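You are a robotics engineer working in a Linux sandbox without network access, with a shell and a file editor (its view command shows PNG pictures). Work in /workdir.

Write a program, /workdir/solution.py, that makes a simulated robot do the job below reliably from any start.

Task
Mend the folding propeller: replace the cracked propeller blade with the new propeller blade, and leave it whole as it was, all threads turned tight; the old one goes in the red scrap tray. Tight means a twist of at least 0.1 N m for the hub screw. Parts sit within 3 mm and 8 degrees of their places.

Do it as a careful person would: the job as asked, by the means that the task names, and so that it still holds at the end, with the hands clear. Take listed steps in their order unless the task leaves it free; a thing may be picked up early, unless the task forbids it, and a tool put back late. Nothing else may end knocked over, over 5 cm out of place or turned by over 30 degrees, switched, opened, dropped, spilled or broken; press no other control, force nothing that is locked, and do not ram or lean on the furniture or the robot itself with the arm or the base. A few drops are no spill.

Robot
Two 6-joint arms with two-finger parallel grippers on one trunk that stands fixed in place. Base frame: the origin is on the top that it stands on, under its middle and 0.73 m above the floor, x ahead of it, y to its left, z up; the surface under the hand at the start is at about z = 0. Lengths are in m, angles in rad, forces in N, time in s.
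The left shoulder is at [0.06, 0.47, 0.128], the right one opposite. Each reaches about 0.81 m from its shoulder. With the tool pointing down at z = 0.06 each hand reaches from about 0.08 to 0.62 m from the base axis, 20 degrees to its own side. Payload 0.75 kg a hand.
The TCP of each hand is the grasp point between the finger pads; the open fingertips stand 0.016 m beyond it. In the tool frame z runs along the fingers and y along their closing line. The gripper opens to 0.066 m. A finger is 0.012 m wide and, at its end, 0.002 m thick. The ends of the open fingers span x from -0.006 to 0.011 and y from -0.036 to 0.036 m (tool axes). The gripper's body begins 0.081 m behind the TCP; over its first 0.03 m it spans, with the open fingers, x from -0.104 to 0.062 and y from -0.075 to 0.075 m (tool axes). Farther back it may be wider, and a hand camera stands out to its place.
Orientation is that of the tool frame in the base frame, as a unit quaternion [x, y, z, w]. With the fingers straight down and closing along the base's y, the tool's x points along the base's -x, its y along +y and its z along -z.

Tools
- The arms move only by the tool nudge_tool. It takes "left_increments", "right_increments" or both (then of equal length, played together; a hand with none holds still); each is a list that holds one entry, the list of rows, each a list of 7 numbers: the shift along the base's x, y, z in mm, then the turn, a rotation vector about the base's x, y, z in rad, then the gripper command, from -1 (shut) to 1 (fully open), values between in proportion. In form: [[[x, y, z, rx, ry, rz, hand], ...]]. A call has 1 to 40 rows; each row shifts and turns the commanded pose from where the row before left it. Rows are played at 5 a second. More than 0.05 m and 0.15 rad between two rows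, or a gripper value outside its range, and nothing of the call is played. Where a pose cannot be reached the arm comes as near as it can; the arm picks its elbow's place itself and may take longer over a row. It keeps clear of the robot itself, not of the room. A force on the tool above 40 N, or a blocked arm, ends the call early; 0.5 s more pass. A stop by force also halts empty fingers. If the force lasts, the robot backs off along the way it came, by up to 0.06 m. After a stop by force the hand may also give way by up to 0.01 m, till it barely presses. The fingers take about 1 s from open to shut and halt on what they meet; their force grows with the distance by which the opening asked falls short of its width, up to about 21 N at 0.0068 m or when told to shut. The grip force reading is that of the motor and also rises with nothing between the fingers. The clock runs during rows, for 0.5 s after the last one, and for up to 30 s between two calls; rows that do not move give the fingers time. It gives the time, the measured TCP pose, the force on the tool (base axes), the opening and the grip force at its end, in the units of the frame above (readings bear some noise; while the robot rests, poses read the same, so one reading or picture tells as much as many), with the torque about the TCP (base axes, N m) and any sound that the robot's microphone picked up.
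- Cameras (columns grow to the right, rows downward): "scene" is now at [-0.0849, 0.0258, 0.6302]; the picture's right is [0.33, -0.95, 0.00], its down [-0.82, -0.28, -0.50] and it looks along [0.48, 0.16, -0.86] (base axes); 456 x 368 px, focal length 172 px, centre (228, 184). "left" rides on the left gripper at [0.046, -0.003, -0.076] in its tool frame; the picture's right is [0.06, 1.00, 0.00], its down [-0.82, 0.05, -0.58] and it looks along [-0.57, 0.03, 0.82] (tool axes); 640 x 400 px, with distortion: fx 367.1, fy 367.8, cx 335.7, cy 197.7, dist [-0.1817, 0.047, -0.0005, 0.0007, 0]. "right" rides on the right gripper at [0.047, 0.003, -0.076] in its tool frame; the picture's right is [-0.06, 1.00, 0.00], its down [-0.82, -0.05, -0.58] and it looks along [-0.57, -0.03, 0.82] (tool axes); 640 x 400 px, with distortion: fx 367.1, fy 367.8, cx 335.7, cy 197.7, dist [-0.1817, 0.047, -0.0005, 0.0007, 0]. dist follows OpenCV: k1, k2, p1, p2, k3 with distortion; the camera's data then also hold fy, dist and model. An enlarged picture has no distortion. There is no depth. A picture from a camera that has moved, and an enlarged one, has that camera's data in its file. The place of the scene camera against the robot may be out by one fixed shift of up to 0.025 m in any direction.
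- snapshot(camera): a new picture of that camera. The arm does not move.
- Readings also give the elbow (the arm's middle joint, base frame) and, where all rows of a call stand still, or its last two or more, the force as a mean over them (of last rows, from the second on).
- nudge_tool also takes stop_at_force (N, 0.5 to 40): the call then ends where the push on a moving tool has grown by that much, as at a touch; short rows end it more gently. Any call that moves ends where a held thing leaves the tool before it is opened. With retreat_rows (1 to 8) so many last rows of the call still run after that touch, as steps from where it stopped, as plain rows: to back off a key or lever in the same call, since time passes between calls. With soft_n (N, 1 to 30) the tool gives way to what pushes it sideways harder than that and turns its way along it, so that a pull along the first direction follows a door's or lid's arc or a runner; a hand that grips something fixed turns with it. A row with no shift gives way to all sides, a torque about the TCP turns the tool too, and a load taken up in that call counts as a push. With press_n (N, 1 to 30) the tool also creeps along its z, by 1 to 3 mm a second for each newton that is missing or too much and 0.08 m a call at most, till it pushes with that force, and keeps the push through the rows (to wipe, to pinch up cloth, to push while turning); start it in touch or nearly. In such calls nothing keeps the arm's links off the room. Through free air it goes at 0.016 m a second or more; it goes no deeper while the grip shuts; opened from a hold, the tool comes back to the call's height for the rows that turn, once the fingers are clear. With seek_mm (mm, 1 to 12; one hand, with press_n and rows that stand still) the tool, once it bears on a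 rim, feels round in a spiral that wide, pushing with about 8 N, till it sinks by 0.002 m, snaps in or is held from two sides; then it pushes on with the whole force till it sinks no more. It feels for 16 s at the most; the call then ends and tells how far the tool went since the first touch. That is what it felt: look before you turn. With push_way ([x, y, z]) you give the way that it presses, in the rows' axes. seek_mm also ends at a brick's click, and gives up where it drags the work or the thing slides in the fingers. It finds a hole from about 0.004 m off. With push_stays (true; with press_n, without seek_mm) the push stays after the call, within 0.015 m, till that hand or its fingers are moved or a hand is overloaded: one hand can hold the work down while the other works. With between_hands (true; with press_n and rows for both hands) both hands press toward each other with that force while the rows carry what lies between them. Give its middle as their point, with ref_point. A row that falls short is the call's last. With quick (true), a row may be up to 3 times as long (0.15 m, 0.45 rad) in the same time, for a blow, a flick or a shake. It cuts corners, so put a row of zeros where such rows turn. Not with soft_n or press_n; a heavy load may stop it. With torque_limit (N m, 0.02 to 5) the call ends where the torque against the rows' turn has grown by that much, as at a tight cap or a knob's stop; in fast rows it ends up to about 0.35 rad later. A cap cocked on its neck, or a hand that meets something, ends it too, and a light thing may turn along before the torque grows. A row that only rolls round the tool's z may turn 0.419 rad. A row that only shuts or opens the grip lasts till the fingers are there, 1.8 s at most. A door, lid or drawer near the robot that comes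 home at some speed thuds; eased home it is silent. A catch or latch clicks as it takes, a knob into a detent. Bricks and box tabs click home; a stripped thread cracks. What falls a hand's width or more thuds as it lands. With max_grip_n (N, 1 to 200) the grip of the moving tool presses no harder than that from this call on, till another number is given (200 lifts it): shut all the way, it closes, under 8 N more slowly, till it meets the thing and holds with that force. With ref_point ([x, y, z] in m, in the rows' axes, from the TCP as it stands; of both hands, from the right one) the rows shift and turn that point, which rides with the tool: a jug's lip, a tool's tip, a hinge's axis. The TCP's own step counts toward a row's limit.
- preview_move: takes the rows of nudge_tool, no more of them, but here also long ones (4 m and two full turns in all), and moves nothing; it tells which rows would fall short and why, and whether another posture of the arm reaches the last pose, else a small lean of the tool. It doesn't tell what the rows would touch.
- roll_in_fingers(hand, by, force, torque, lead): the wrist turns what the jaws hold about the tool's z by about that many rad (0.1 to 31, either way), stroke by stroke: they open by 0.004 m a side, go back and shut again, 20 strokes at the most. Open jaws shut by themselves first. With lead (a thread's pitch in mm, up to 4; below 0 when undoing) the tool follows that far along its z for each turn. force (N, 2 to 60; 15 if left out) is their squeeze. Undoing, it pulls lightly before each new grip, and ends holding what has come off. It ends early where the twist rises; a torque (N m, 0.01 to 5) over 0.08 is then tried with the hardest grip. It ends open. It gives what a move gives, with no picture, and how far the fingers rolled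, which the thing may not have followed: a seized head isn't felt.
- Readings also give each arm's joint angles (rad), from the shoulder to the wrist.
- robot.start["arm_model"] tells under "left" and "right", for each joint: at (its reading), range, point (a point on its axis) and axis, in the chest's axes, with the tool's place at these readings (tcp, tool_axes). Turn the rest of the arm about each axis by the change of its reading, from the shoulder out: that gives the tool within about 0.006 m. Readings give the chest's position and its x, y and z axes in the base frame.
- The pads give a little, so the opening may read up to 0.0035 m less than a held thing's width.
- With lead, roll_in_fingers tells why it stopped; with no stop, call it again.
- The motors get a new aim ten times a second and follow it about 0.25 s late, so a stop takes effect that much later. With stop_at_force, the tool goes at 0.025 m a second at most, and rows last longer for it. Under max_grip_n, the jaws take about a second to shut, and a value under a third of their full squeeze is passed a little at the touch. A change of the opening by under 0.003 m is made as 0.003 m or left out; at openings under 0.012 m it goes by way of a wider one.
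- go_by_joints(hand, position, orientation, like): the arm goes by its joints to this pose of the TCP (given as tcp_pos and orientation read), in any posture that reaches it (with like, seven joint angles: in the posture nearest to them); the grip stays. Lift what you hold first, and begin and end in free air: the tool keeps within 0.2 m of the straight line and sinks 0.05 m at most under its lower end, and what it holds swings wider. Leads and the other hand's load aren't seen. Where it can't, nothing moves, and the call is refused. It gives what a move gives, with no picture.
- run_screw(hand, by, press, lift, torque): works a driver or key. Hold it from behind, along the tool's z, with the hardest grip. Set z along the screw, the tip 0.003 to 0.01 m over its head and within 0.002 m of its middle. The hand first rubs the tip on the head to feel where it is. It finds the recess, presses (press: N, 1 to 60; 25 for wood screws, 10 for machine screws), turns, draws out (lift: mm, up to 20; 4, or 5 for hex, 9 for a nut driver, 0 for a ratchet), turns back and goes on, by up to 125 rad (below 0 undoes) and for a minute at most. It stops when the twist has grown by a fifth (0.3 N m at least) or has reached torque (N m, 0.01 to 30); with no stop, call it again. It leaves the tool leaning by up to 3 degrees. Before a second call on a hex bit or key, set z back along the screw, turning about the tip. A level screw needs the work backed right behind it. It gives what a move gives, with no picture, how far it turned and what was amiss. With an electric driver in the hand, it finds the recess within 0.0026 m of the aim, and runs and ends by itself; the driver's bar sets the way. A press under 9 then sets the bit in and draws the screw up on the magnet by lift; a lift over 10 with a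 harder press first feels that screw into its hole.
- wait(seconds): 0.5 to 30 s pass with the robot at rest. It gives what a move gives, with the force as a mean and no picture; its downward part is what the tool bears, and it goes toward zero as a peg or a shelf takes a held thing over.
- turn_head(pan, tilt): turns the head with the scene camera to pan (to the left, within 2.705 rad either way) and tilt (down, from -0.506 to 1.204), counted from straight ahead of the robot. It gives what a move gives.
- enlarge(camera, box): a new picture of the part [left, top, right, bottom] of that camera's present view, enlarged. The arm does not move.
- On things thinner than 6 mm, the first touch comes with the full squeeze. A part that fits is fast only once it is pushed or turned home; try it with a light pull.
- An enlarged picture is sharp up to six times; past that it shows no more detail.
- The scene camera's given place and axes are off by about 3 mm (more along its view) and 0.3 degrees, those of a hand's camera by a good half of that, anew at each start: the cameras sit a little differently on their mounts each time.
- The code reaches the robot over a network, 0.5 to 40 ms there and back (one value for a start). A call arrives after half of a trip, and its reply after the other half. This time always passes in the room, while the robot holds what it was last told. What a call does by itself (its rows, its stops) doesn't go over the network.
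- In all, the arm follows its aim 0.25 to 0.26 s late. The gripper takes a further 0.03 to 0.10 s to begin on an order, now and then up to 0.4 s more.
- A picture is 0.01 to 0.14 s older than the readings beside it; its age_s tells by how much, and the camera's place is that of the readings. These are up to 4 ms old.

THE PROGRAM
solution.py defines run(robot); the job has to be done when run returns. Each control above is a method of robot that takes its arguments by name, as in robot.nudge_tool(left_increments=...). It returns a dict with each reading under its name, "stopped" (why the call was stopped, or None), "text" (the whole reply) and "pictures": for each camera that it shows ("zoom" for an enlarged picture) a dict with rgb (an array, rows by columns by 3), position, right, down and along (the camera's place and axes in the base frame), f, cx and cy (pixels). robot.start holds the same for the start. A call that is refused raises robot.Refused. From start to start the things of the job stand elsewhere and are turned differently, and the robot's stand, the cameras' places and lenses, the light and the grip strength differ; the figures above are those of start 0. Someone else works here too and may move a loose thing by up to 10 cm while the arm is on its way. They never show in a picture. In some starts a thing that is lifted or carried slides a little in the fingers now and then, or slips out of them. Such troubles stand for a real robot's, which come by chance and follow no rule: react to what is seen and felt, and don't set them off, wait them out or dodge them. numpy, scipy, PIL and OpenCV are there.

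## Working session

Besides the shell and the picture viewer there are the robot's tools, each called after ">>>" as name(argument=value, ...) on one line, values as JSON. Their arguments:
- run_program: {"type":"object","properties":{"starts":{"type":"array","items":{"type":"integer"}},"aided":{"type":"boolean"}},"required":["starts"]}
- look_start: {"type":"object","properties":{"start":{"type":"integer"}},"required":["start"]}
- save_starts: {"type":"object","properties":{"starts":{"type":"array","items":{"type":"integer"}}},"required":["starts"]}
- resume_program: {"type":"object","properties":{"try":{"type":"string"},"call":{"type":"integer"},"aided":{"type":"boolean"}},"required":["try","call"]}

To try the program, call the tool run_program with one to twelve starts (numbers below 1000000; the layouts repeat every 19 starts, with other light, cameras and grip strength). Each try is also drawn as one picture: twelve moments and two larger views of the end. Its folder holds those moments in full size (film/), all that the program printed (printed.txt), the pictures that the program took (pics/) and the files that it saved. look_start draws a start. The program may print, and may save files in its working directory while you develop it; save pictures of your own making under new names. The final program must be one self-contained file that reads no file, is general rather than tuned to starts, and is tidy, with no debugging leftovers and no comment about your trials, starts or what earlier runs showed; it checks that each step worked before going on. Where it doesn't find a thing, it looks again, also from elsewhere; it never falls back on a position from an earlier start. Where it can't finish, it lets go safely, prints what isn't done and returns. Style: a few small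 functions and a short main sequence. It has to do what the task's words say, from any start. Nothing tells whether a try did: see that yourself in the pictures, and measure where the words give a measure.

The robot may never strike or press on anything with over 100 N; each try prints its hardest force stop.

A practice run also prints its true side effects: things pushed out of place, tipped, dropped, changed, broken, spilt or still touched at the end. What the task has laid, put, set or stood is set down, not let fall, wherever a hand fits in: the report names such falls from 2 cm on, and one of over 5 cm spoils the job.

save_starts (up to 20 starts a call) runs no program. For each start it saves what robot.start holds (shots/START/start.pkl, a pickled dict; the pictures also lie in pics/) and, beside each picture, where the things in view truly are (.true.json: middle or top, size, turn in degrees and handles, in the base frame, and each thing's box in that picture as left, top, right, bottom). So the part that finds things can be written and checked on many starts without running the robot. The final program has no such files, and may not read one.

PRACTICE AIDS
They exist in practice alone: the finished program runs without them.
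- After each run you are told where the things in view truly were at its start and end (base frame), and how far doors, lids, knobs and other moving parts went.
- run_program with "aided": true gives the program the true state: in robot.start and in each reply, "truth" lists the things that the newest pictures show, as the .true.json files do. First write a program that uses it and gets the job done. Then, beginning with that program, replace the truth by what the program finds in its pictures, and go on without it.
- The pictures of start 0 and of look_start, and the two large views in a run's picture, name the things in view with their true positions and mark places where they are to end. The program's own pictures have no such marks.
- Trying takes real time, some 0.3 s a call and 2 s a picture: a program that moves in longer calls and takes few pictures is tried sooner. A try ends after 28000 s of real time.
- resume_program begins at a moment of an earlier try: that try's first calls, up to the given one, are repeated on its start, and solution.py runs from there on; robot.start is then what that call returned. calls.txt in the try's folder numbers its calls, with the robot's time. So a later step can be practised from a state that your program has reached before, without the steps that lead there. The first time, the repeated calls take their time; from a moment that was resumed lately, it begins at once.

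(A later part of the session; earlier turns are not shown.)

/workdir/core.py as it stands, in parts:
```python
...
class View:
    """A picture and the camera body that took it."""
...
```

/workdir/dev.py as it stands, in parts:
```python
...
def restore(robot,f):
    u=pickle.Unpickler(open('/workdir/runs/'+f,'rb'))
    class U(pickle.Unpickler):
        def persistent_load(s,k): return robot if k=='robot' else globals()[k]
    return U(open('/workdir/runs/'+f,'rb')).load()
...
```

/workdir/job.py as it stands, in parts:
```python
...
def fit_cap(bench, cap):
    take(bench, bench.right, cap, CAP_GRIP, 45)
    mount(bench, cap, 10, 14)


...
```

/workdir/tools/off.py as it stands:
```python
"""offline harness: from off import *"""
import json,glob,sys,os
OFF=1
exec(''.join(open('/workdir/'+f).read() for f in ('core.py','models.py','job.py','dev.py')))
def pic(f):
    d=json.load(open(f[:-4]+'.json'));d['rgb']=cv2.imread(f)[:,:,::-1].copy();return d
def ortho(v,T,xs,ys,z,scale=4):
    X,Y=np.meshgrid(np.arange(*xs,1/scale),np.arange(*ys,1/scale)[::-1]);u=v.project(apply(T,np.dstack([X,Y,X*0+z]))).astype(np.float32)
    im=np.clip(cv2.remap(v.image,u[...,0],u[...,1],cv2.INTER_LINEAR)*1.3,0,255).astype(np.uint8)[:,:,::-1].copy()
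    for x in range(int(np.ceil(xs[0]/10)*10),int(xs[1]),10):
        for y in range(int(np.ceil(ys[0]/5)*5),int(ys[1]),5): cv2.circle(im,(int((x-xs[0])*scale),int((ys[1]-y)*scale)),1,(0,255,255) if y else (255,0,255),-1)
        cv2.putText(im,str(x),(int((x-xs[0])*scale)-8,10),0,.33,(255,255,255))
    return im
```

View /tmp/m.png

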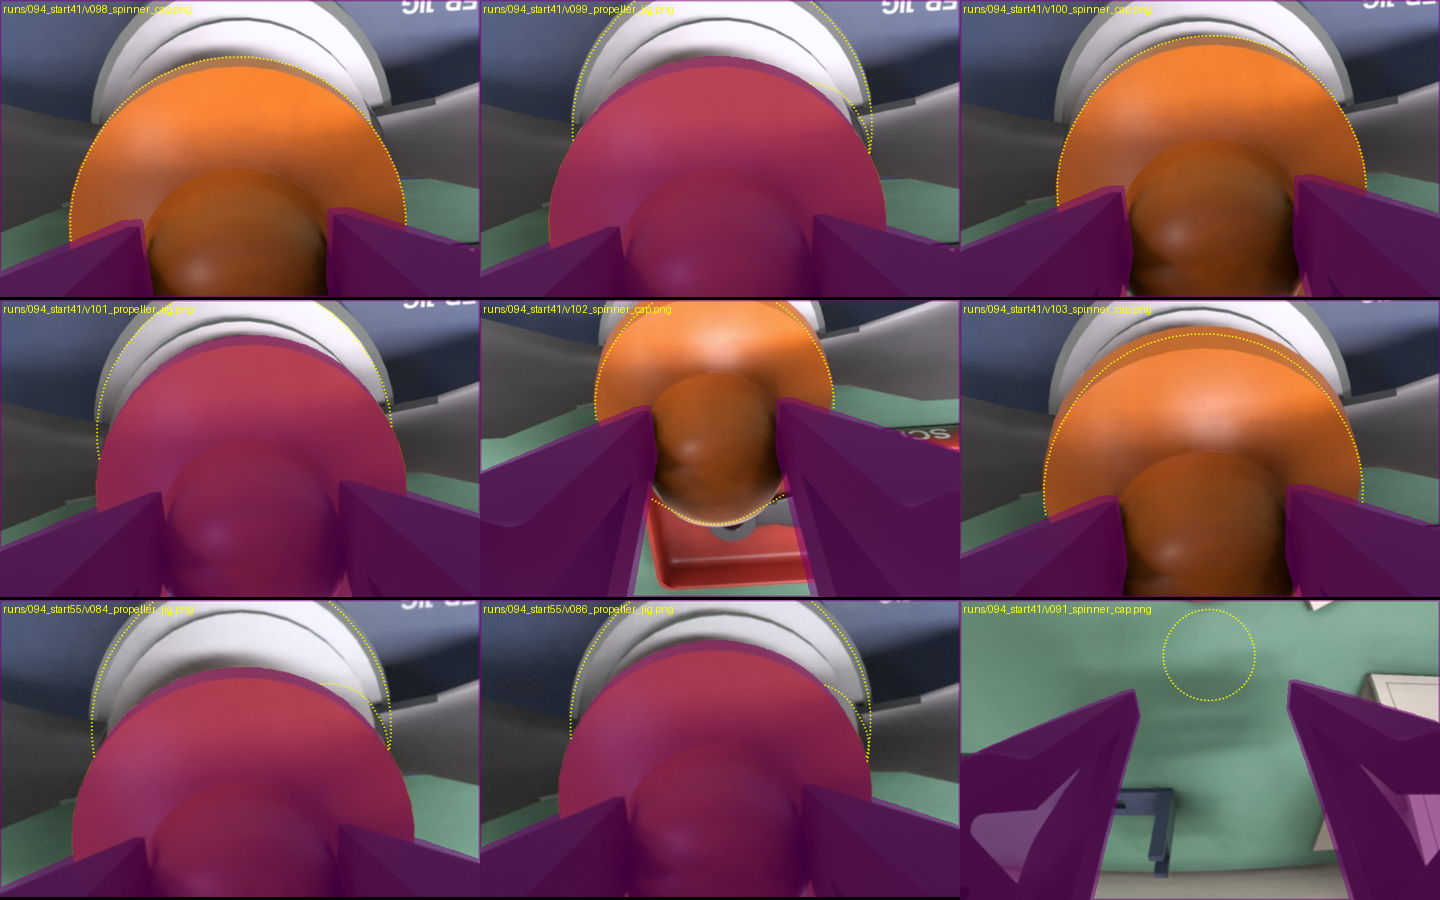

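```bash
cd /workdir/tools && cat > t.py <<'E'
from off import *
ims=[]
for s,k in((55,84),(41,99),(40,None)):
    b=restore(None,'094_start%d/fit_cap.pkl'%s);fs=sorted(glob.glob('/workdir/runs/094_start%d/pics/*zoom*.png'%s),key=lambda f:int(f.split('/')[-1].split('_')[0]))
    n=sum(1 for l in open('/workdir/runs/094_start%d/calls.txt'%s) if float(l.split()[1])<{55:1516,41:1474,40:1362}[s])
    f=[f for f in fs if int(f.split('/')[-1].split('_')[0])<=n][-1];v=View(pic(f),None,b.right.gains)
    level=cv2.blur(v.image.sum(2),(41,41))+60
    ims.append(np.hstack([np.clip(v.image,0,255)[:,:,::-1]]+[np.dstack([np.clip(128+250*(v.image@np.float32(m)/level),0,255)]*3) for m in((0,4,-4),(4,0,-4))]))
cv2.imwrite('/tmp/m.png',cv2.resize(np.vstack(ims),None,fx=.7,fy=.7))
E
python3 t.py; ls ../runs/094_start41/v00*
```

```text
../runs/094_start41/v001_fingers.png
../runs/094_start41/v002_fingers.png
../runs/094_start41/v003_locate.png
../runs/094_start41/v004_propeller_jig.png
../runs/094_start41/v005_locate.png
../runs/094_start41/v006_scrap_tray.png
../runs/094_start41/v007_locate.png
../runs/094_start41/v008_new_blade.png
../runs/094_start41/v009_propeller_jig.png[ WARN:0@0.596] global loadsave.cpp:1063 imwrite_ Unsupported depth image for selected encoder is fallbacked to CV_8U.
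```

View /tmp/m.png

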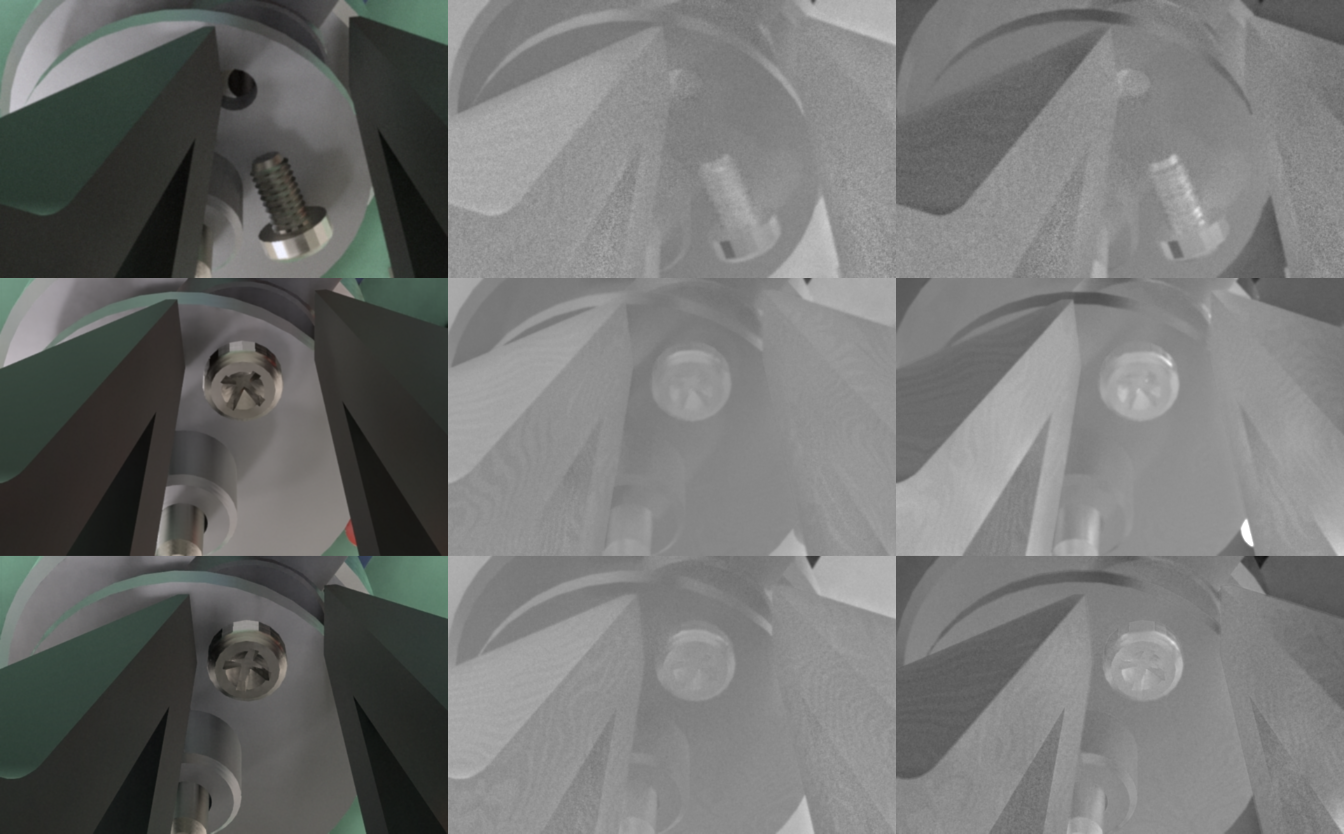

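```bash
cd /workdir && cat core.py
```

```text
"""Mend the folding propeller.  Lengths are in mm, angles in rad, poses are 4 x 4 matrices."""
from copy import copy
from functools import cached_property
from itertools import product

import cv2
import numpy as np
from numpy.linalg import inv, norm, solve
from scipy.linalg import block_diag
from scipy.ndimage import map_coordinates, maximum_filter1d
from scipy.spatial.transform import Rotation


class Failure(Exception):
    """A step did not work and cannot be retried."""


class Mishap(Failure):
    """A step did not work, but may when tried again."""


# ---------------------------------------------------------------- geometry

def pose(place=(0, 0, 0), turn=(0, 0, 0)):
    T = np.eye(4)
    T[:3, :3] = Rotation.from_rotvec(turn).as_matrix()
    T[:3, 3] = place
    return T


def frame(place, axes):
    return pose(place, Rotation.from_matrix(np.transpose(axes)).as_rotvec())


def flat(x, y, z=0, yaw=0):
    return pose((x, y, z), (0, 0, yaw))


def down(x, y, z, yaw=0, pitch=0):
    """A tool pose with the fingers down; the camera looks along the yaw."""
    return flat(x, y, z, yaw) @ pose(turn=(0, np.pi + pitch, 0))


def above(T, height):
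    return flat(0, 0, height) @ T


def apply(T, points):
    return np.asarray(points, float) @ T[:3, :3].T + T[:3, 3]


def minus(A, B):
    """The shift and the turn, in base axes, that take B to A."""
    return np.r_[A[:3, 3] - B[:3, 3], Rotation.from_matrix(A[:3, :3] @ B[:3, :3].T).as_rotvec()]


def plus(T, step):
    moved = pose(turn=step[3:]) @ T
    moved[:3, 3] = T[:3, 3] + step[:3]
    return moved


def yaw_of(T):
    return np.arctan2(T[1, 0], T[0, 0])


def wrap(angle):
    return (angle + np.pi) % (2 * np.pi) - np.pi


def adjoint(T):
    """Turns small motions in T's own axes into twists about the base origin."""
    R = T[:3, :3]
    return np.block([[R, np.cross(T[:3, 3], R.T).T], [np.zeros((3, 3)), R]])


def lathe(profile, x=0, y=0, n=48):
    angle = np.arange(n) * 2 * np.pi / n
    return np.vstack([np.c_[x + r * np.cos(angle), y + r * np.sin(angle), np.full(n, z)] for r, z in profile])


def grid(xs, ys, zs):
    return np.array([(x, y, z) for x in xs for y in ys for z in zs], float)


# ---------------------------------------------------------------- what is known of poses

class Belief:
    """One Kalman filter over the errors of the arms, the cameras and the things."""

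    def __init__(self):
        self.cov = np.zeros((0, 0))
        self.members = []

    def enrol(self, member, sigma):
        member.slot = np.arange(len(sigma)) + len(self.cov)
        self.cov = block_diag(self.cov, np.diag(np.square(sigma)))
        self.members.append(member)

    def fade(self, slot, keep, sigma):
        self.cov[slot] *= keep
        self.cov[:, slot] *= keep
        self.cov[slot, slot] += np.square(sigma)

    def correct(self, step):
        for member in self.members:
            member.correct(step[member.slot])


class Body:
    """A rigid thing whose uncertain pose rides on a parent: the table, an arm or another body."""

    def __init__(self, belief, name='', outlines=(), marks=(), seat=None, grip=None, hints=()):
        self.belief, self.name, self.outlines, self.marks, self.hints = belief, name, outlines, marks, hints
        self.seat, self.grip, self.parent, self.local, self.found = seat, grip, None, pose(), False
        belief.enrol(self, np.zeros(6))

    def put(self, local, sigma, parent=None):
        self.parent, self.local, self.found = parent, local, True
        self.belief.fade(self.slot, 0, sigma)

    def correct(self, step):
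        self.local = self.local @ pose(step[:3], step[3:])

    @property
    def pose(self):
        return self.parent.pose @ self.local if self.parent else self.local

    def twists(self):
        G = self.parent.twists() if self.parent else np.zeros((6, len(self.belief.cov)))
        G[:, self.slot] = adjoint(self.pose)
        return G


def lying(shift, turn):
    """The uncertainty of a thing that rests on a level surface."""
    return shift, shift, .3, .002, .002, turn


# ---------------------------------------------------------------- pictures

MAT_COLOUR = np.array([.285, .385, .33])
EDGE_CHANNELS = dict(light=(1, 1, 1), dark=(-1, -1, -1), any=(1, 1, 1), orange=(.7, 0, -4),
                     red=(2, -2, 0), blue=(0, -4, 4), solid=(5, -6, 1), slate=(8, -4, -4))


def white_balance(rgb):
    """Channel gains that give the green mat its usual colour."""
    pixels = rgb.reshape(-1, 3) + 1.
    mat = np.median(pixels[(pixels[:, 1] > 1.12 * pixels[:, 0]) & (pixels[:, 1] > pixels[:, 2])], axis=0)
    return MAT_COLOUR * mat.sum() / mat


class View:
    """A picture and the camera body that took it."""

    def __init__(self, picture, eye, gains):
        self.eye, self.dist = eye, picture.get('dist')
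        self.focal = np.array([picture['f'], picture.get('fy', picture['f'])])
        self.centre = np.array([picture['cx'], picture['cy']]) - .5
        self.image = cv2.GaussianBlur((picture['rgb'] * gains).astype(np.float32), (0, 0), .7)
        self.size = np.array(self.image.shape[1::-1])
        self.clear = np.zeros(self.image.shape[:2], np.uint8)
        self.clear[2:-2, 2:-2] = 1

    def without(self, hulls):
        """The same view with the parts behind these hulls left out."""
        view = copy(self)
        view.clear = self.clear.copy()
        for hull in hulls:
            cv2.fillPoly(view.clear, [self.pixels(self.rim(hull)[0], 1.3).astype(np.int32)], 0)
        return view

    def pixels(self, P, limit=2.):
        """Pixels of points that are given in the camera's axes."""
        x = P[..., :2] / np.maximum(P[..., 2:], 1)
        if self.dist is not None:
            k1, k2, p1, p2, _ = self.dist
            a, b = x[..., :1], x[..., 1:]
            r2 = np.minimum(a * a + b * b, limit ** 2)
            skew = np.concatenate([2 * p1 * a * b + p2 * (r2 + 2 * a * a), p1 * (r2 + 2 * b * b) + 2 * p2 * a * b], -1)
            x = x * (1 + k1 * r2 + k2 * r2 * r2) + skew
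        return x * self.focal + self.centre

    def project(self, points):
        return self.pixels(apply(inv(self.eye.pose), points))

    def shows(self, u):
        return map_coordinates(self.clear, [u[..., 1], u[..., 0]], order=0) > 0

    def rim(self, hull, step=5):
        """Points along the silhouette of a convex hull, and its tangents, in the camera's axes."""
        P = apply(inv(self.eye.pose), hull)
        P[:, 2] = np.maximum(P[:, 2], 5)
        u = (P[:, :2] / P[:, 2:] * self.focal).astype(np.float32)
        ring = cv2.convexHull(u, returnPoints=False).ravel()
        length = norm(u[np.roll(ring, -1)] - u[ring], axis=1) + 1e-6
        ends = np.cumsum(length)
        count = int(np.clip(ends[-1] / step, 12, 400))
        along = (np.arange(count) + .5) * ends[-1] / count
        i = np.searchsorted(ends, along)
        A, B, w = P[ring[i]], P[np.roll(ring, -1)[i]], ((ends[i] - along) / length[i])[:, None]
        w = w / A[:, 2:] / (w / A[:, 2:] + (1 - w) / B[:, 2:])
        return A * w + B * (1 - w), B - A

    def outline(self, hull):
        """The visible silhouette: its points in space, their pixels and their outward normals."""
        P, tangent = self.rim(hull)
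        u = self.pixels(P)
        t = self.pixels(P + 1e-4 * tangent) - u
        t /= norm(t, axis=1, keepdims=True) + 1e-12
        seen = self.shows(u)
        return apply(self.eye.pose, P[seen]), u[seen], np.c_[t[:, 1], -t[:, 0]][seen]

    @cached_property
    def channels(self):
        level = cv2.blur(self.image.sum(2), (41, 41)) + 60
        return {name: self.image @ np.float32(mix) / level for name, mix in EDGE_CHANNELS.items()}

    @cached_property
    def colours(self):
        """How much each pixel looks like each colour, from 0 to 1."""
        level = self.image.sum(2)
        r, g, b = np.moveaxis(self.image, 2, 0) / (level + 15)
        mat = np.clip(np.minimum((g - r - .03) / .04, (g - b) / .025), .01, 1)
        slate = np.clip((.06 - np.hypot(g - r, b - g - .01)) / .025, 0, 1)
        orange = np.minimum((r - g - .06) / .08, (g - b - .04) / .05)
        tone = level * cv2.blur(mat, (101, 101)) / cv2.blur(level * mat + .01, (101, 101))
        mid_tone = np.clip(np.minimum((tone - .42) / .1, (1.4 - tone) / .2), 0, 1)
        raw = dict(mat=mat, slate=slate, mid_tone=mid_tone, not_slate=1 - slate * (1 + mid_tone) / 2,
                   orange=orange, not_orange=1 - orange, red=np.minimum((r - g - .12) / .1, (.13 - g + b) / .05),
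                   blue=(b - g - .02) / .04, grey=(.07 - np.abs(r - g)) / .03,
                   rather_warm=np.maximum((r - b - .04) / .06, .7), rather_pale=np.maximum((.13 - r + b) / .06, .7))
        return {name: np.clip(value, 0, 1) for name, value in raw.items()}

    def chart(self, colour, xs, ys, z):
        """A map of one colour on a level plane; what is hidden counts as half."""
        u = self.project(np.dstack([*np.meshgrid(xs, ys, indexing='ij'), np.full((len(xs), len(ys)), z)]))
        value = map_coordinates(self.colours[colour], [u[..., 1], u[..., 0]], order=1)
        return np.where(self.shows(u), value, .5).astype(np.float32)

    def circles(self, centres, radii, n):
        """The log of the brightness at n points of level circles round each centre."""
        u = self.project(np.reshape(centres, (-1, 1, 3)) + lathe([(r, 0) for r in radii], n=n))
        level = map_coordinates(self.image.sum(2), [u[..., 1], u[..., 0]], order=1, mode='nearest')
        return np.log(level + 30).reshape(-1, len(radii), n)

    def edges(self, channel, u, normal, reach):
        """The strongest fitting edge along each normal, and whether there is one."""
        s = np.arange(-reach - 1, reach + 1.01, .5)
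        line = u[:, None] + s[:, None] * normal[:, None]
        profile = map_coordinates(self.channels[channel], [line[..., 1], line[..., 0]], order=1, mode='nearest')
        drop, s = (profile[:, :-4] - profile[:, 4:]) * self.shows(line[:, 2:-2]), s[2:-2]
        if channel == 'any':
            drop = np.abs(drop)
        k = np.clip((drop * (1 - .4 * (s / reach) ** 2)).argmax(1), 1, len(s) - 2)
        a, b, c = (drop[np.arange(len(u)), k + i] for i in (-1, 0, 1))
        offset = s[k] + .5 * np.clip(.5 * (a - c) / np.minimum(a - 2 * b + c, -1e-9), -1, 1)
        return offset, (b > .04) & (np.abs(s[k]) < reach - .6)

    def best_shift(self, outlines, radius):
        """The shift in pixels at which the outlines lie best on the picture's edges."""
        step = max(1, radius // 30)
        shifts = np.arange(-radius, radius + 1, step)
        score = np.zeros((len(shifts), len(shifts)))
        for channel in {channel for _, channel in outlines}:
            slope = np.array(np.gradient(cv2.GaussianBlur(self.channels[channel], (0, 0), .7 * step + .3)))
            slope *= self.clear / (norm(slope, axis=0) + .02 / step)
            gy, gx = np.pad(slope, ((0, 0), (radius, radius), (radius, radius)))
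            for hull in (hull for hull, name in outlines if name == channel):
                _, u, normal = self.outline(hull)
                for (x, y), (nx, ny) in zip(np.round(u).astype(int), normal):
                    window = np.s_[y:y + 2 * radius + 1:step, x:x + 2 * radius + 1:step]
                    drop = -gx[window] * nx - gy[window] * ny
                    score += (drop if channel == 'any' else np.maximum(drop, 0)) ** 4
        row, column = np.unravel_index(score.argmax(), score.shape)
        return np.array([shifts[column], shifts[row]])


def placed(body, outlines):
    return [(apply(body.pose, hull), channel) for hull, channel in outlines]


def pixel_slopes(view, points):
    """How the pixels of points move with a twist about the base origin: n x 2 x 6."""
    u = view.project(points)
    slope = np.stack([(view.project(points + 1e-3 * axis) - u) / 1e-3 for axis in np.eye(3)], -1)
    return np.concatenate([slope, np.cross(points[:, None], slope)], -1)


def fit(view, body, outlines=None, least=.4):
    """Corrects the belief so that the body's outlines match the picture; tells whether they do."""
    belief, outlines = body.belief, outlines or body.outlines
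    total, share = np.zeros(len(belief.cov)), 0
    middle = apply(body.pose, [np.vstack([hull for hull, _ in outlines]).mean(0)])
    slope = pixel_slopes(view, middle)[0] @ (body.twists() - view.eye.twists())
    radius = int(min(3 * np.sqrt(np.diag(slope @ belief.cov @ slope.T).max()) + 4, 110))
    shift = view.best_shift(placed(body, outlines), radius)
    pixel = max(.6, .25 * view.focal[0] / norm(middle - view.eye.pose[:3, 3]))
    for reach in [r for r in (20, 14, 9) if r < radius / 3] + [max(r, 2 + pixel) for r in (6, 4, 3, 2.5)]:
        found, count = [], 0
        for hull, channel in placed(body, outlines):
            points, u, normal = view.outline(hull)
            offset, good = view.edges(channel, u + shift, normal, reach)
            found.append(np.c_[points, normal, offset + normal @ shift][good])
            count += len(u)
        found = np.vstack(found)
        if len(found) < 8:
            share = 0
            break
        A = np.einsum('ni,nij->nj', found[:, 3:5], pixel_slopes(view, found[:, :3]))
        G = body.twists() - view.eye.twists()
        spread, wanted = G @ belief.cov @ G.T, found[:, 5] + A @ G @ total
        miss, shift = found[:, 5] - found[:, 3:5] @ shift, np.zeros(2)
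        for scale in np.geomspace(reach, max(reach / 6, .6, pixel / 2), 8):
            weight = (1 + (miss / scale) ** 2) ** -2 / pixel ** 2 * min(.5, 30 / len(found))
            info = A.T @ (A * weight[:, None])
            gain = belief.cov @ G.T @ inv(np.eye(6) + info @ spread)
            step = gain @ A.T @ (weight * wanted)
            miss = wanted - A @ G @ step
        belief.correct(step - total)
        total, share = step, np.sum(np.abs(miss) < .4 + pixel) / count
    if share >= least:
        belief.cov -= gain @ info @ G @ belief.cov
        belief.cov = (belief.cov + belief.cov.T) / 2
    else:
        belief.correct(-total)
    return share >= least


def find(view, marks, centre, radius, yaws=np.arange(-np.pi, np.pi, .035), cell=2):
    """Searches a square of the table for a thing's colour marks; gives the best pose and its score."""
    margin = int(max(norm(points[:, :2], axis=1).max() for points, _ in marks) / cell) + 1
    side = 2 * int(radius / cell) + 1
    offsets = (np.arange(side + 2 * margin) - margin - side // 2) * cell
    xs, ys = centre[0] + offsets, centre[1] + offsets
    charts = [view.chart(colour, xs, ys, points[0, 2]) for points, colour in marks]
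    best = (0, 0, 0, 0)
    for yaw in yaws:
        score = 1
        for chart, (points, _) in zip(charts, marks):
            cells = np.round(apply(flat(0, 0, 0, yaw), points)[:, :2] / cell).astype(int) + margin
            score = score * sum(chart[i:i + side, j:j + side] for i, j in cells) / len(cells)
        i, j = np.unravel_index(score.argmax(), score.shape)
        best = max(best, (score[i, j], xs[i + margin], ys[j + margin], yaw))
    return flat(best[1], best[2], 0, best[3]), best[0]


def camera_pose(picture):
    return frame(1000 * np.array(picture['position']), [picture[k] for k in ('right', 'down', 'along')])


def zoom_box(view, point, width):
    """The part of a full view that spans so many mm around a point."""
    half = width / 2 * view.focal[0] / norm(point - view.eye.pose[:3, 3]) * view.size / view.size[0]
    half = half * np.clip(half[0], view.size[0] / 12, view.size[0] / 2) / half[0]
    middle = np.clip(view.project(point), half, view.size - half)
    return [int(a) for a in np.r_[middle - half, middle + half]]


class Head:
    """The scene camera."""

    def __init__(self, robot, belief):
        self.robot, self.eye = robot, Body(belief)
        robot.turn_head(pan=0, tilt=.95)
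        picture = self.robot.snapshot(camera='scene')['pictures']['scene']
        self.eye.put(camera_pose(picture), (14, 14, 14, .006, .006, .006))
        self.gains = white_balance(picture['rgb'])
        self.wide = View(picture, self.eye, self.gains)

    def look(self, point, width):
        picture = self.robot.enlarge(camera='scene', box=zoom_box(self.wide, point, width))['pictures']['zoom']
        return View(picture, self.eye, self.gains)


# ---------------------------------------------------------------- arms

JOINTS = [0, 1, 3, 4, 5, 6]
SAG, FRICTION_BAND = np.array([[0, -10, -8, 0, 2, 0], [1.8, 12, 9, 2.6, 3, 2]]) / 1000
JITTER = np.array([.7, 1.5, 1.5, 1, 1, 1]) / 1000
OFFSET_SIGMA = np.array([.035, .025, .025, .04, .05, .04])
FLEX_SIGMA = np.array([2, 3, 3, 4, 5, 4]) / 1000
FULL_OPEN = 66
JOINT_MARGIN = np.array([.02, .1, .2, .1, .08, .05])
STRAIGHT_ELBOW, STRAIGHT_WRIST, WRIST = .45, .25, np.array([0, 0, -200, 1])


def finger(gap, side, length, margin=0):
    """The hull of one finger, in the tool's axes, from its tip back by so many mm."""
    return np.vstack([grid((-1.3 - .3 * back - margin, 9 + .185 * back + margin),
                           side * (gap / 2 + np.array([.07 * back - margin, 1.6 + .4 * back + margin])),
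                           [16 - back]) for back in (0, length)])


class Arm:
    """One arm.  q is what the motors read and offset what lies between q and the links.

    A joint rests where its aim is q + sag, and moves once the aim is a friction band beyond that.
    """

    def __init__(self, robot, belief, side):
        self.robot, self.belief, self.side = robot, belief, side
        model, chest = robot.start['arm_model'][side], np.array(robot.start['chest position'])
        self.zero, self.limits = np.array(model['at'])[JOINTS], np.array(model['range'])[JOINTS]
        self.pivots = 1000 * (np.array(model['point'])[JOINTS] + chest)
        self.axes = np.array([axis / norm(axis) for axis in np.array(model['axis'])[JOINTS]])
        self.tool = frame(1000 * (model['tcp'] + chest), model['tool_axes'])
        self.error, self.sag, self.band, self.opening, self.heard = np.zeros(12), SAG, FRICTION_BAND, FULL_OPEN, ''
        belief.enrol(self, np.r_[OFFSET_SIGMA, FLEX_SIGMA])
        self.take(robot.start)
        self.aim, self.q_seen, self.lost = self.q + self.sag, self.q, True
        picture = robot.start['pictures'][side]
        self.eye, self.gains = Body(belief), white_balance(picture['rgb'])
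        self.eye.put(inv(self.pose) @ camera_pose(picture), np.zeros(6), self)
        self.wide = View(picture, self.eye, self.gains)
        self.limits[2, 0], self.limits[4, 0] = STRAIGHT_ELBOW, STRAIGHT_WRIST
        self.limit_swing()

    def limit_swing(self):
        """Finds how far the shoulder may swing toward the trunk."""
        free, blocked = self.q[0], 2.
        for _ in range(8):
            swing = (free + blocked) / 2
            rows = self.rows([np.r_[angle, self.q[1:]] for angle in np.linspace(self.q[0], swing, 6)], [FULL_OPEN] * 6)
            if 'every row is in reach' in self.robot.preview_move(**{self.side + '_increments': [rows]}):
                free = swing
            else:
                blocked = swing
        self.limits[0, 1] = free

    def forward(self, q):
        """The tool pose at these joint angles, and each joint's twist."""
        T, twists = np.eye(4), []
        for pivot, axis, angle in zip(self.pivots, self.axes, q - self.zero):
            way = T[:3, :3] @ axis
            twists.append(np.r_[np.cross(apply(T, pivot), way), way])
            T = T @ pose(pivot, axis * angle) @ pose(-pivot)
        return T @ self.tool, np.transpose(twists)

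    def jacobian(self, q, point=(0, 0, 0)):
        T, J = self.forward(q)
        T = T @ pose(point)
        return T, np.vstack([J[:3] + np.cross(J[3:].T, T[:3, 3]).T, J[3:]])

    def inverse(self, T, q):
        scale = np.repeat([.001, 1], 3)
        for _ in range(40):
            now, J = self.jacobian(q)
            miss, J = minus(T, now) * scale, J * scale[:, None]
            if norm(miss) < 1e-6:
                break
            step = solve(J.T @ J + 1e-5 * np.eye(6), J.T @ miss)
            q = q + step / max(1, np.abs(step).max() / .3)
        return q

    def correct(self, step):
        self.error = self.error + step

    @property
    def offset(self):
        return self.error[:6] + self.error[6:]

    @property
    def pose(self):
        return self.forward(self.q + self.offset)[0]

    def twists(self):
        G = np.zeros((6, len(self.belief.cov)))
        G[:, self.slot] = np.tile(self.forward(self.q + self.offset)[1], 2)
        return G

    def take(self, reply):
        self.reply, self.q = reply, np.array(reply[self.side + '_joint angles'])[JOINTS]
        self.gap, self.heard = 1000 * reply[self.side + '_finger_gap'], self.heard + str(reply.get('heard') or '')
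        return reply

    def look(self, point=None, width=None, past_fingers=True):
        """A picture of the hand's camera, enlarged round a point if one is given."""
        self.take(self.robot.wait(seconds=.5))
        if point is None:
            picture = self.robot.snapshot(camera=self.side)['pictures'][self.side]
        else:
            picture = self.robot.enlarge(camera=self.side, box=zoom_box(self.wide, point, width))['pictures']['zoom']
        keep = np.exp(-norm((self.q - self.q_seen) * [1, 1, 1, 1, 1, .3]) / .5 - .02)
        self.belief.fade(self.slot[6:], keep, FLEX_SIGMA * np.sqrt(1 - keep ** 2))
        self.error[6:] *= keep
        self.q_seen = self.q
        fingers = [apply(self.pose, finger(self.gap, side, 72, .7)) for side in (-1, 1) if past_fingers]
        return View(picture, self.eye, self.gains).without(fingers)

    def rows(self, aims, openings):
        poses = [self.forward(aim)[0] for aim in [self.aim, *aims]]
        return [[*map(float, minus(B, A)), float(np.clip(2 * opening / FULL_OPEN - 1, -1, 1))]
                for A, B, opening in zip(poses, poses[1:], openings)]

    def send(self, aims, openings=None, **options):
        """Plays a list of joint aims; gives the reason of an early stop, if any."""
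        openings = openings or [self.opening] * len(aims)
        for i in range(0, len(aims), 40):
            rows = self.rows(aims[i:i + 40], openings[i:i + 40])
            reply = self.take(self.robot.nudge_tool(**{self.side + '_increments': [rows]}, **options))
            stop = reply['stopped'] or next((key for key in reply if 'out of reach' in key), None)
            self.aim, self.opening = aims[i:i + 40][-1], openings[i:i + 40][-1]
            if stop:
                self.aim, self.lost = self.q + self.sag, True
                return stop
        return None

    def sync(self):
        """Sets the aim by the joints, in free air, after which it is known exactly."""
        self.aim, self.lost = self.q + self.sag, False
        T = self.forward(self.aim)[0]
        self.take(self.robot.go_by_joints(hand=self.side, position=list(T[:3, 3] / 1000),
                                          orientation=list(Rotation.from_matrix(T[:3, :3]).as_quat()),
                                          like=list(np.insert(self.aim, 2, 0))))

    def solve(self, T, q):
        return self.inverse(T, q + self.offset) - self.offset

    def plan(self, *path, margin=1.):
        """The joint angles at the end of a path of poses, or None where it is not in easy reach."""
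        q, room = self.solve(path[0], np.array([.9, .2, 1.4, 0, 1.4, 0])), margin * JOINT_MARGIN
        q[5] = wrap(q[5])
        for T in path:
            q = self.solve(T, q)
            within = np.all((q > self.limits[:, 0] + room) & (q < self.limits[:, 1] - room))
            if not within or norm(minus(T, self.forward(q + self.offset)[0])) > .01:
                return None
        return q

    def may_reach(self, poses):
        """A quick first check of many poses, by the place of the wrist."""
        x, y, z = ((poses @ WRIST)[:, :3] - self.pivots[1]).T
        swing = np.arctan2(y, x) * self.axes[0, 2] - self.offset[0]
        distance = norm([x, y, z], axis=0)
        return (swing < self.limits[0, 1] - JOINT_MARGIN[0]) & (distance > 230) & (distance < 580)

    def play(self, qs, free=True):
        """Runs through joint angles and rests at the last; moves in free air teach the sag and the friction."""
        start, way, aims = self.q, np.zeros(6), []
        for before, q in zip([start, *qs], qs):
            way = np.clip(way + (q - before) / .0006, -1, 1)
            aims.append(q + self.sag + way * self.band)
        jump = minus(self.forward(aims[0])[0], self.forward(self.aim)[0])
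        lead_in = np.linspace(self.aim, aims[0], 2 * int(max(norm(jump[:3]) / 45, norm(jump[3:]) / .14)) + 2)[1:-1]
        stop = self.send([*lead_in, *aims, aims[-1], qs[-1] + self.sag])
        if free and not self.lost:
            miss = np.clip(qs[-1] - self.q, -.015, .015) * (np.abs(way) == 1) * [.4, .8, .8, .4, .4, .4]
            local = np.exp(-norm((self.q - start)[:3]) / .2) / 2
            self.sag = self.sag + miss * (1 - local)
            self.band = np.clip(self.band + miss * way * local, .3 * FRICTION_BAND, 2 * FRICTION_BAND)
        return stop

    def line(self, T, step):
        A, qs = self.pose, [self.q]
        way = minus(T, A)
        count = int(np.ceil(max(norm(way[:3]) / step, norm(way[3:]) / .1, 1)))
        for share in np.arange(1, count + 1) / count:
            qs.append(self.solve(plus(A, way * share), qs[-1]))
        return qs[1:]

    def go(self, T, step=25):
        return self.play(self.line(T, step))

    def press(self, T, step=2):
        """Goes toward a pose that may lie beyond what the hand touches: each mm beyond makes about 0.75 N."""
        return self.play(self.line(T, step), free=False)

    def wiggle(self, size=3):
        """Circles the aim, which frees the joints from their friction and lets a part slide off a chamfer."""
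        T = self.pose
        steps = [self.solve(flat(size * np.cos(a), size * np.sin(a)) @ T, self.q) - self.q for a in np.arange(8) * np.pi / 2]
        self.send([self.aim + step + np.sign(step) * self.band * .7 for step in steps] + [self.aim])

    def swing(self, T, step=30):
        """Goes to a pose in free air, at an even height and within the joints' limits."""
        q, height = self.plan(T, margin=.3), self.pose[2, 3]
        if q is None:
            raise Failure(f'the {self.side} arm cannot reach {T[:3, 3].round()}')
        poses = [self.forward(between)[0] for between in np.linspace(self.q, q, 9)]
        ways = np.array([minus(B, A) for A, B in zip(poses, poses[1:])])
        count = int(8 * max(norm(ways[:, :3], axis=1).max() / step, norm(ways[:, 3:], axis=1).max() / .11)) + 1
        qs = []
        for between, z in zip(np.linspace(self.q, q, count + 1), np.linspace(height, T[2, 3], count + 1)):
            there = self.forward(between + self.offset)[0]
            qs.append(self.solve(above(there, max(z - there[2, 3], 0)), between))
        stop = self.play(qs[1:])
        if stop or np.abs(self.q - q).max() > .06:
            raise Mishap(f'the {self.side} arm was held up on its way: {stop}')

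    def trim(self, T, slack=1., point=(0, 0, 0), tries=3):
        """Closes in on a pose, each time with the few joints that do so best; tells whether it got there."""
        weight = 1 / (slack * np.array([.4, .4, 1.3, .015, .015, .007]))
        subsets = [[j for j in range(6) if bits >> j & 1] for bits in range(1, 64)]
        for attempt in range(tries + 1):
            now, J = self.jacobian(self.q + self.offset, point)
            miss, J = minus(T @ pose(point), now) * weight, J * weight[:, None]
            if norm(miss) < 1.3 or attempt == tries or norm(miss[:3] / weight[:3]) > 15:
                return norm(miss) < 3
            options = []
            for use in subsets:
                step = np.zeros(6)
                step[use] = solve(J[:, use].T @ J[:, use] + np.eye(len(use)) / .03 ** 2, J[:, use].T @ miss)
                cost = norm(miss - J @ step) ** 2 + norm(step / .03) ** 2 + norm((J * JITTER)[:, use]) ** 2
                options.append((cost, tuple(step)))
            self.play([self.q + min(options)[1]])

    def roll(self, *moves, rate=.14, **options):
        """Turns the last joint alone through pairs of angle and opening."""
        aims, openings = [self.aim], []
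        for angle, opening in moves:
            count = max(1, int(np.ceil(abs(angle) / rate)))
            aims += [aims[-1] + np.eye(6)[5] * angle * i / count for i in range(1, count + 1)]
            openings += [opening] * count
        return self.send(aims[1:], openings, **options)

    def jaws(self, opening, **options):
        self.send([self.aim], [opening], **options)
        return self.gap
```

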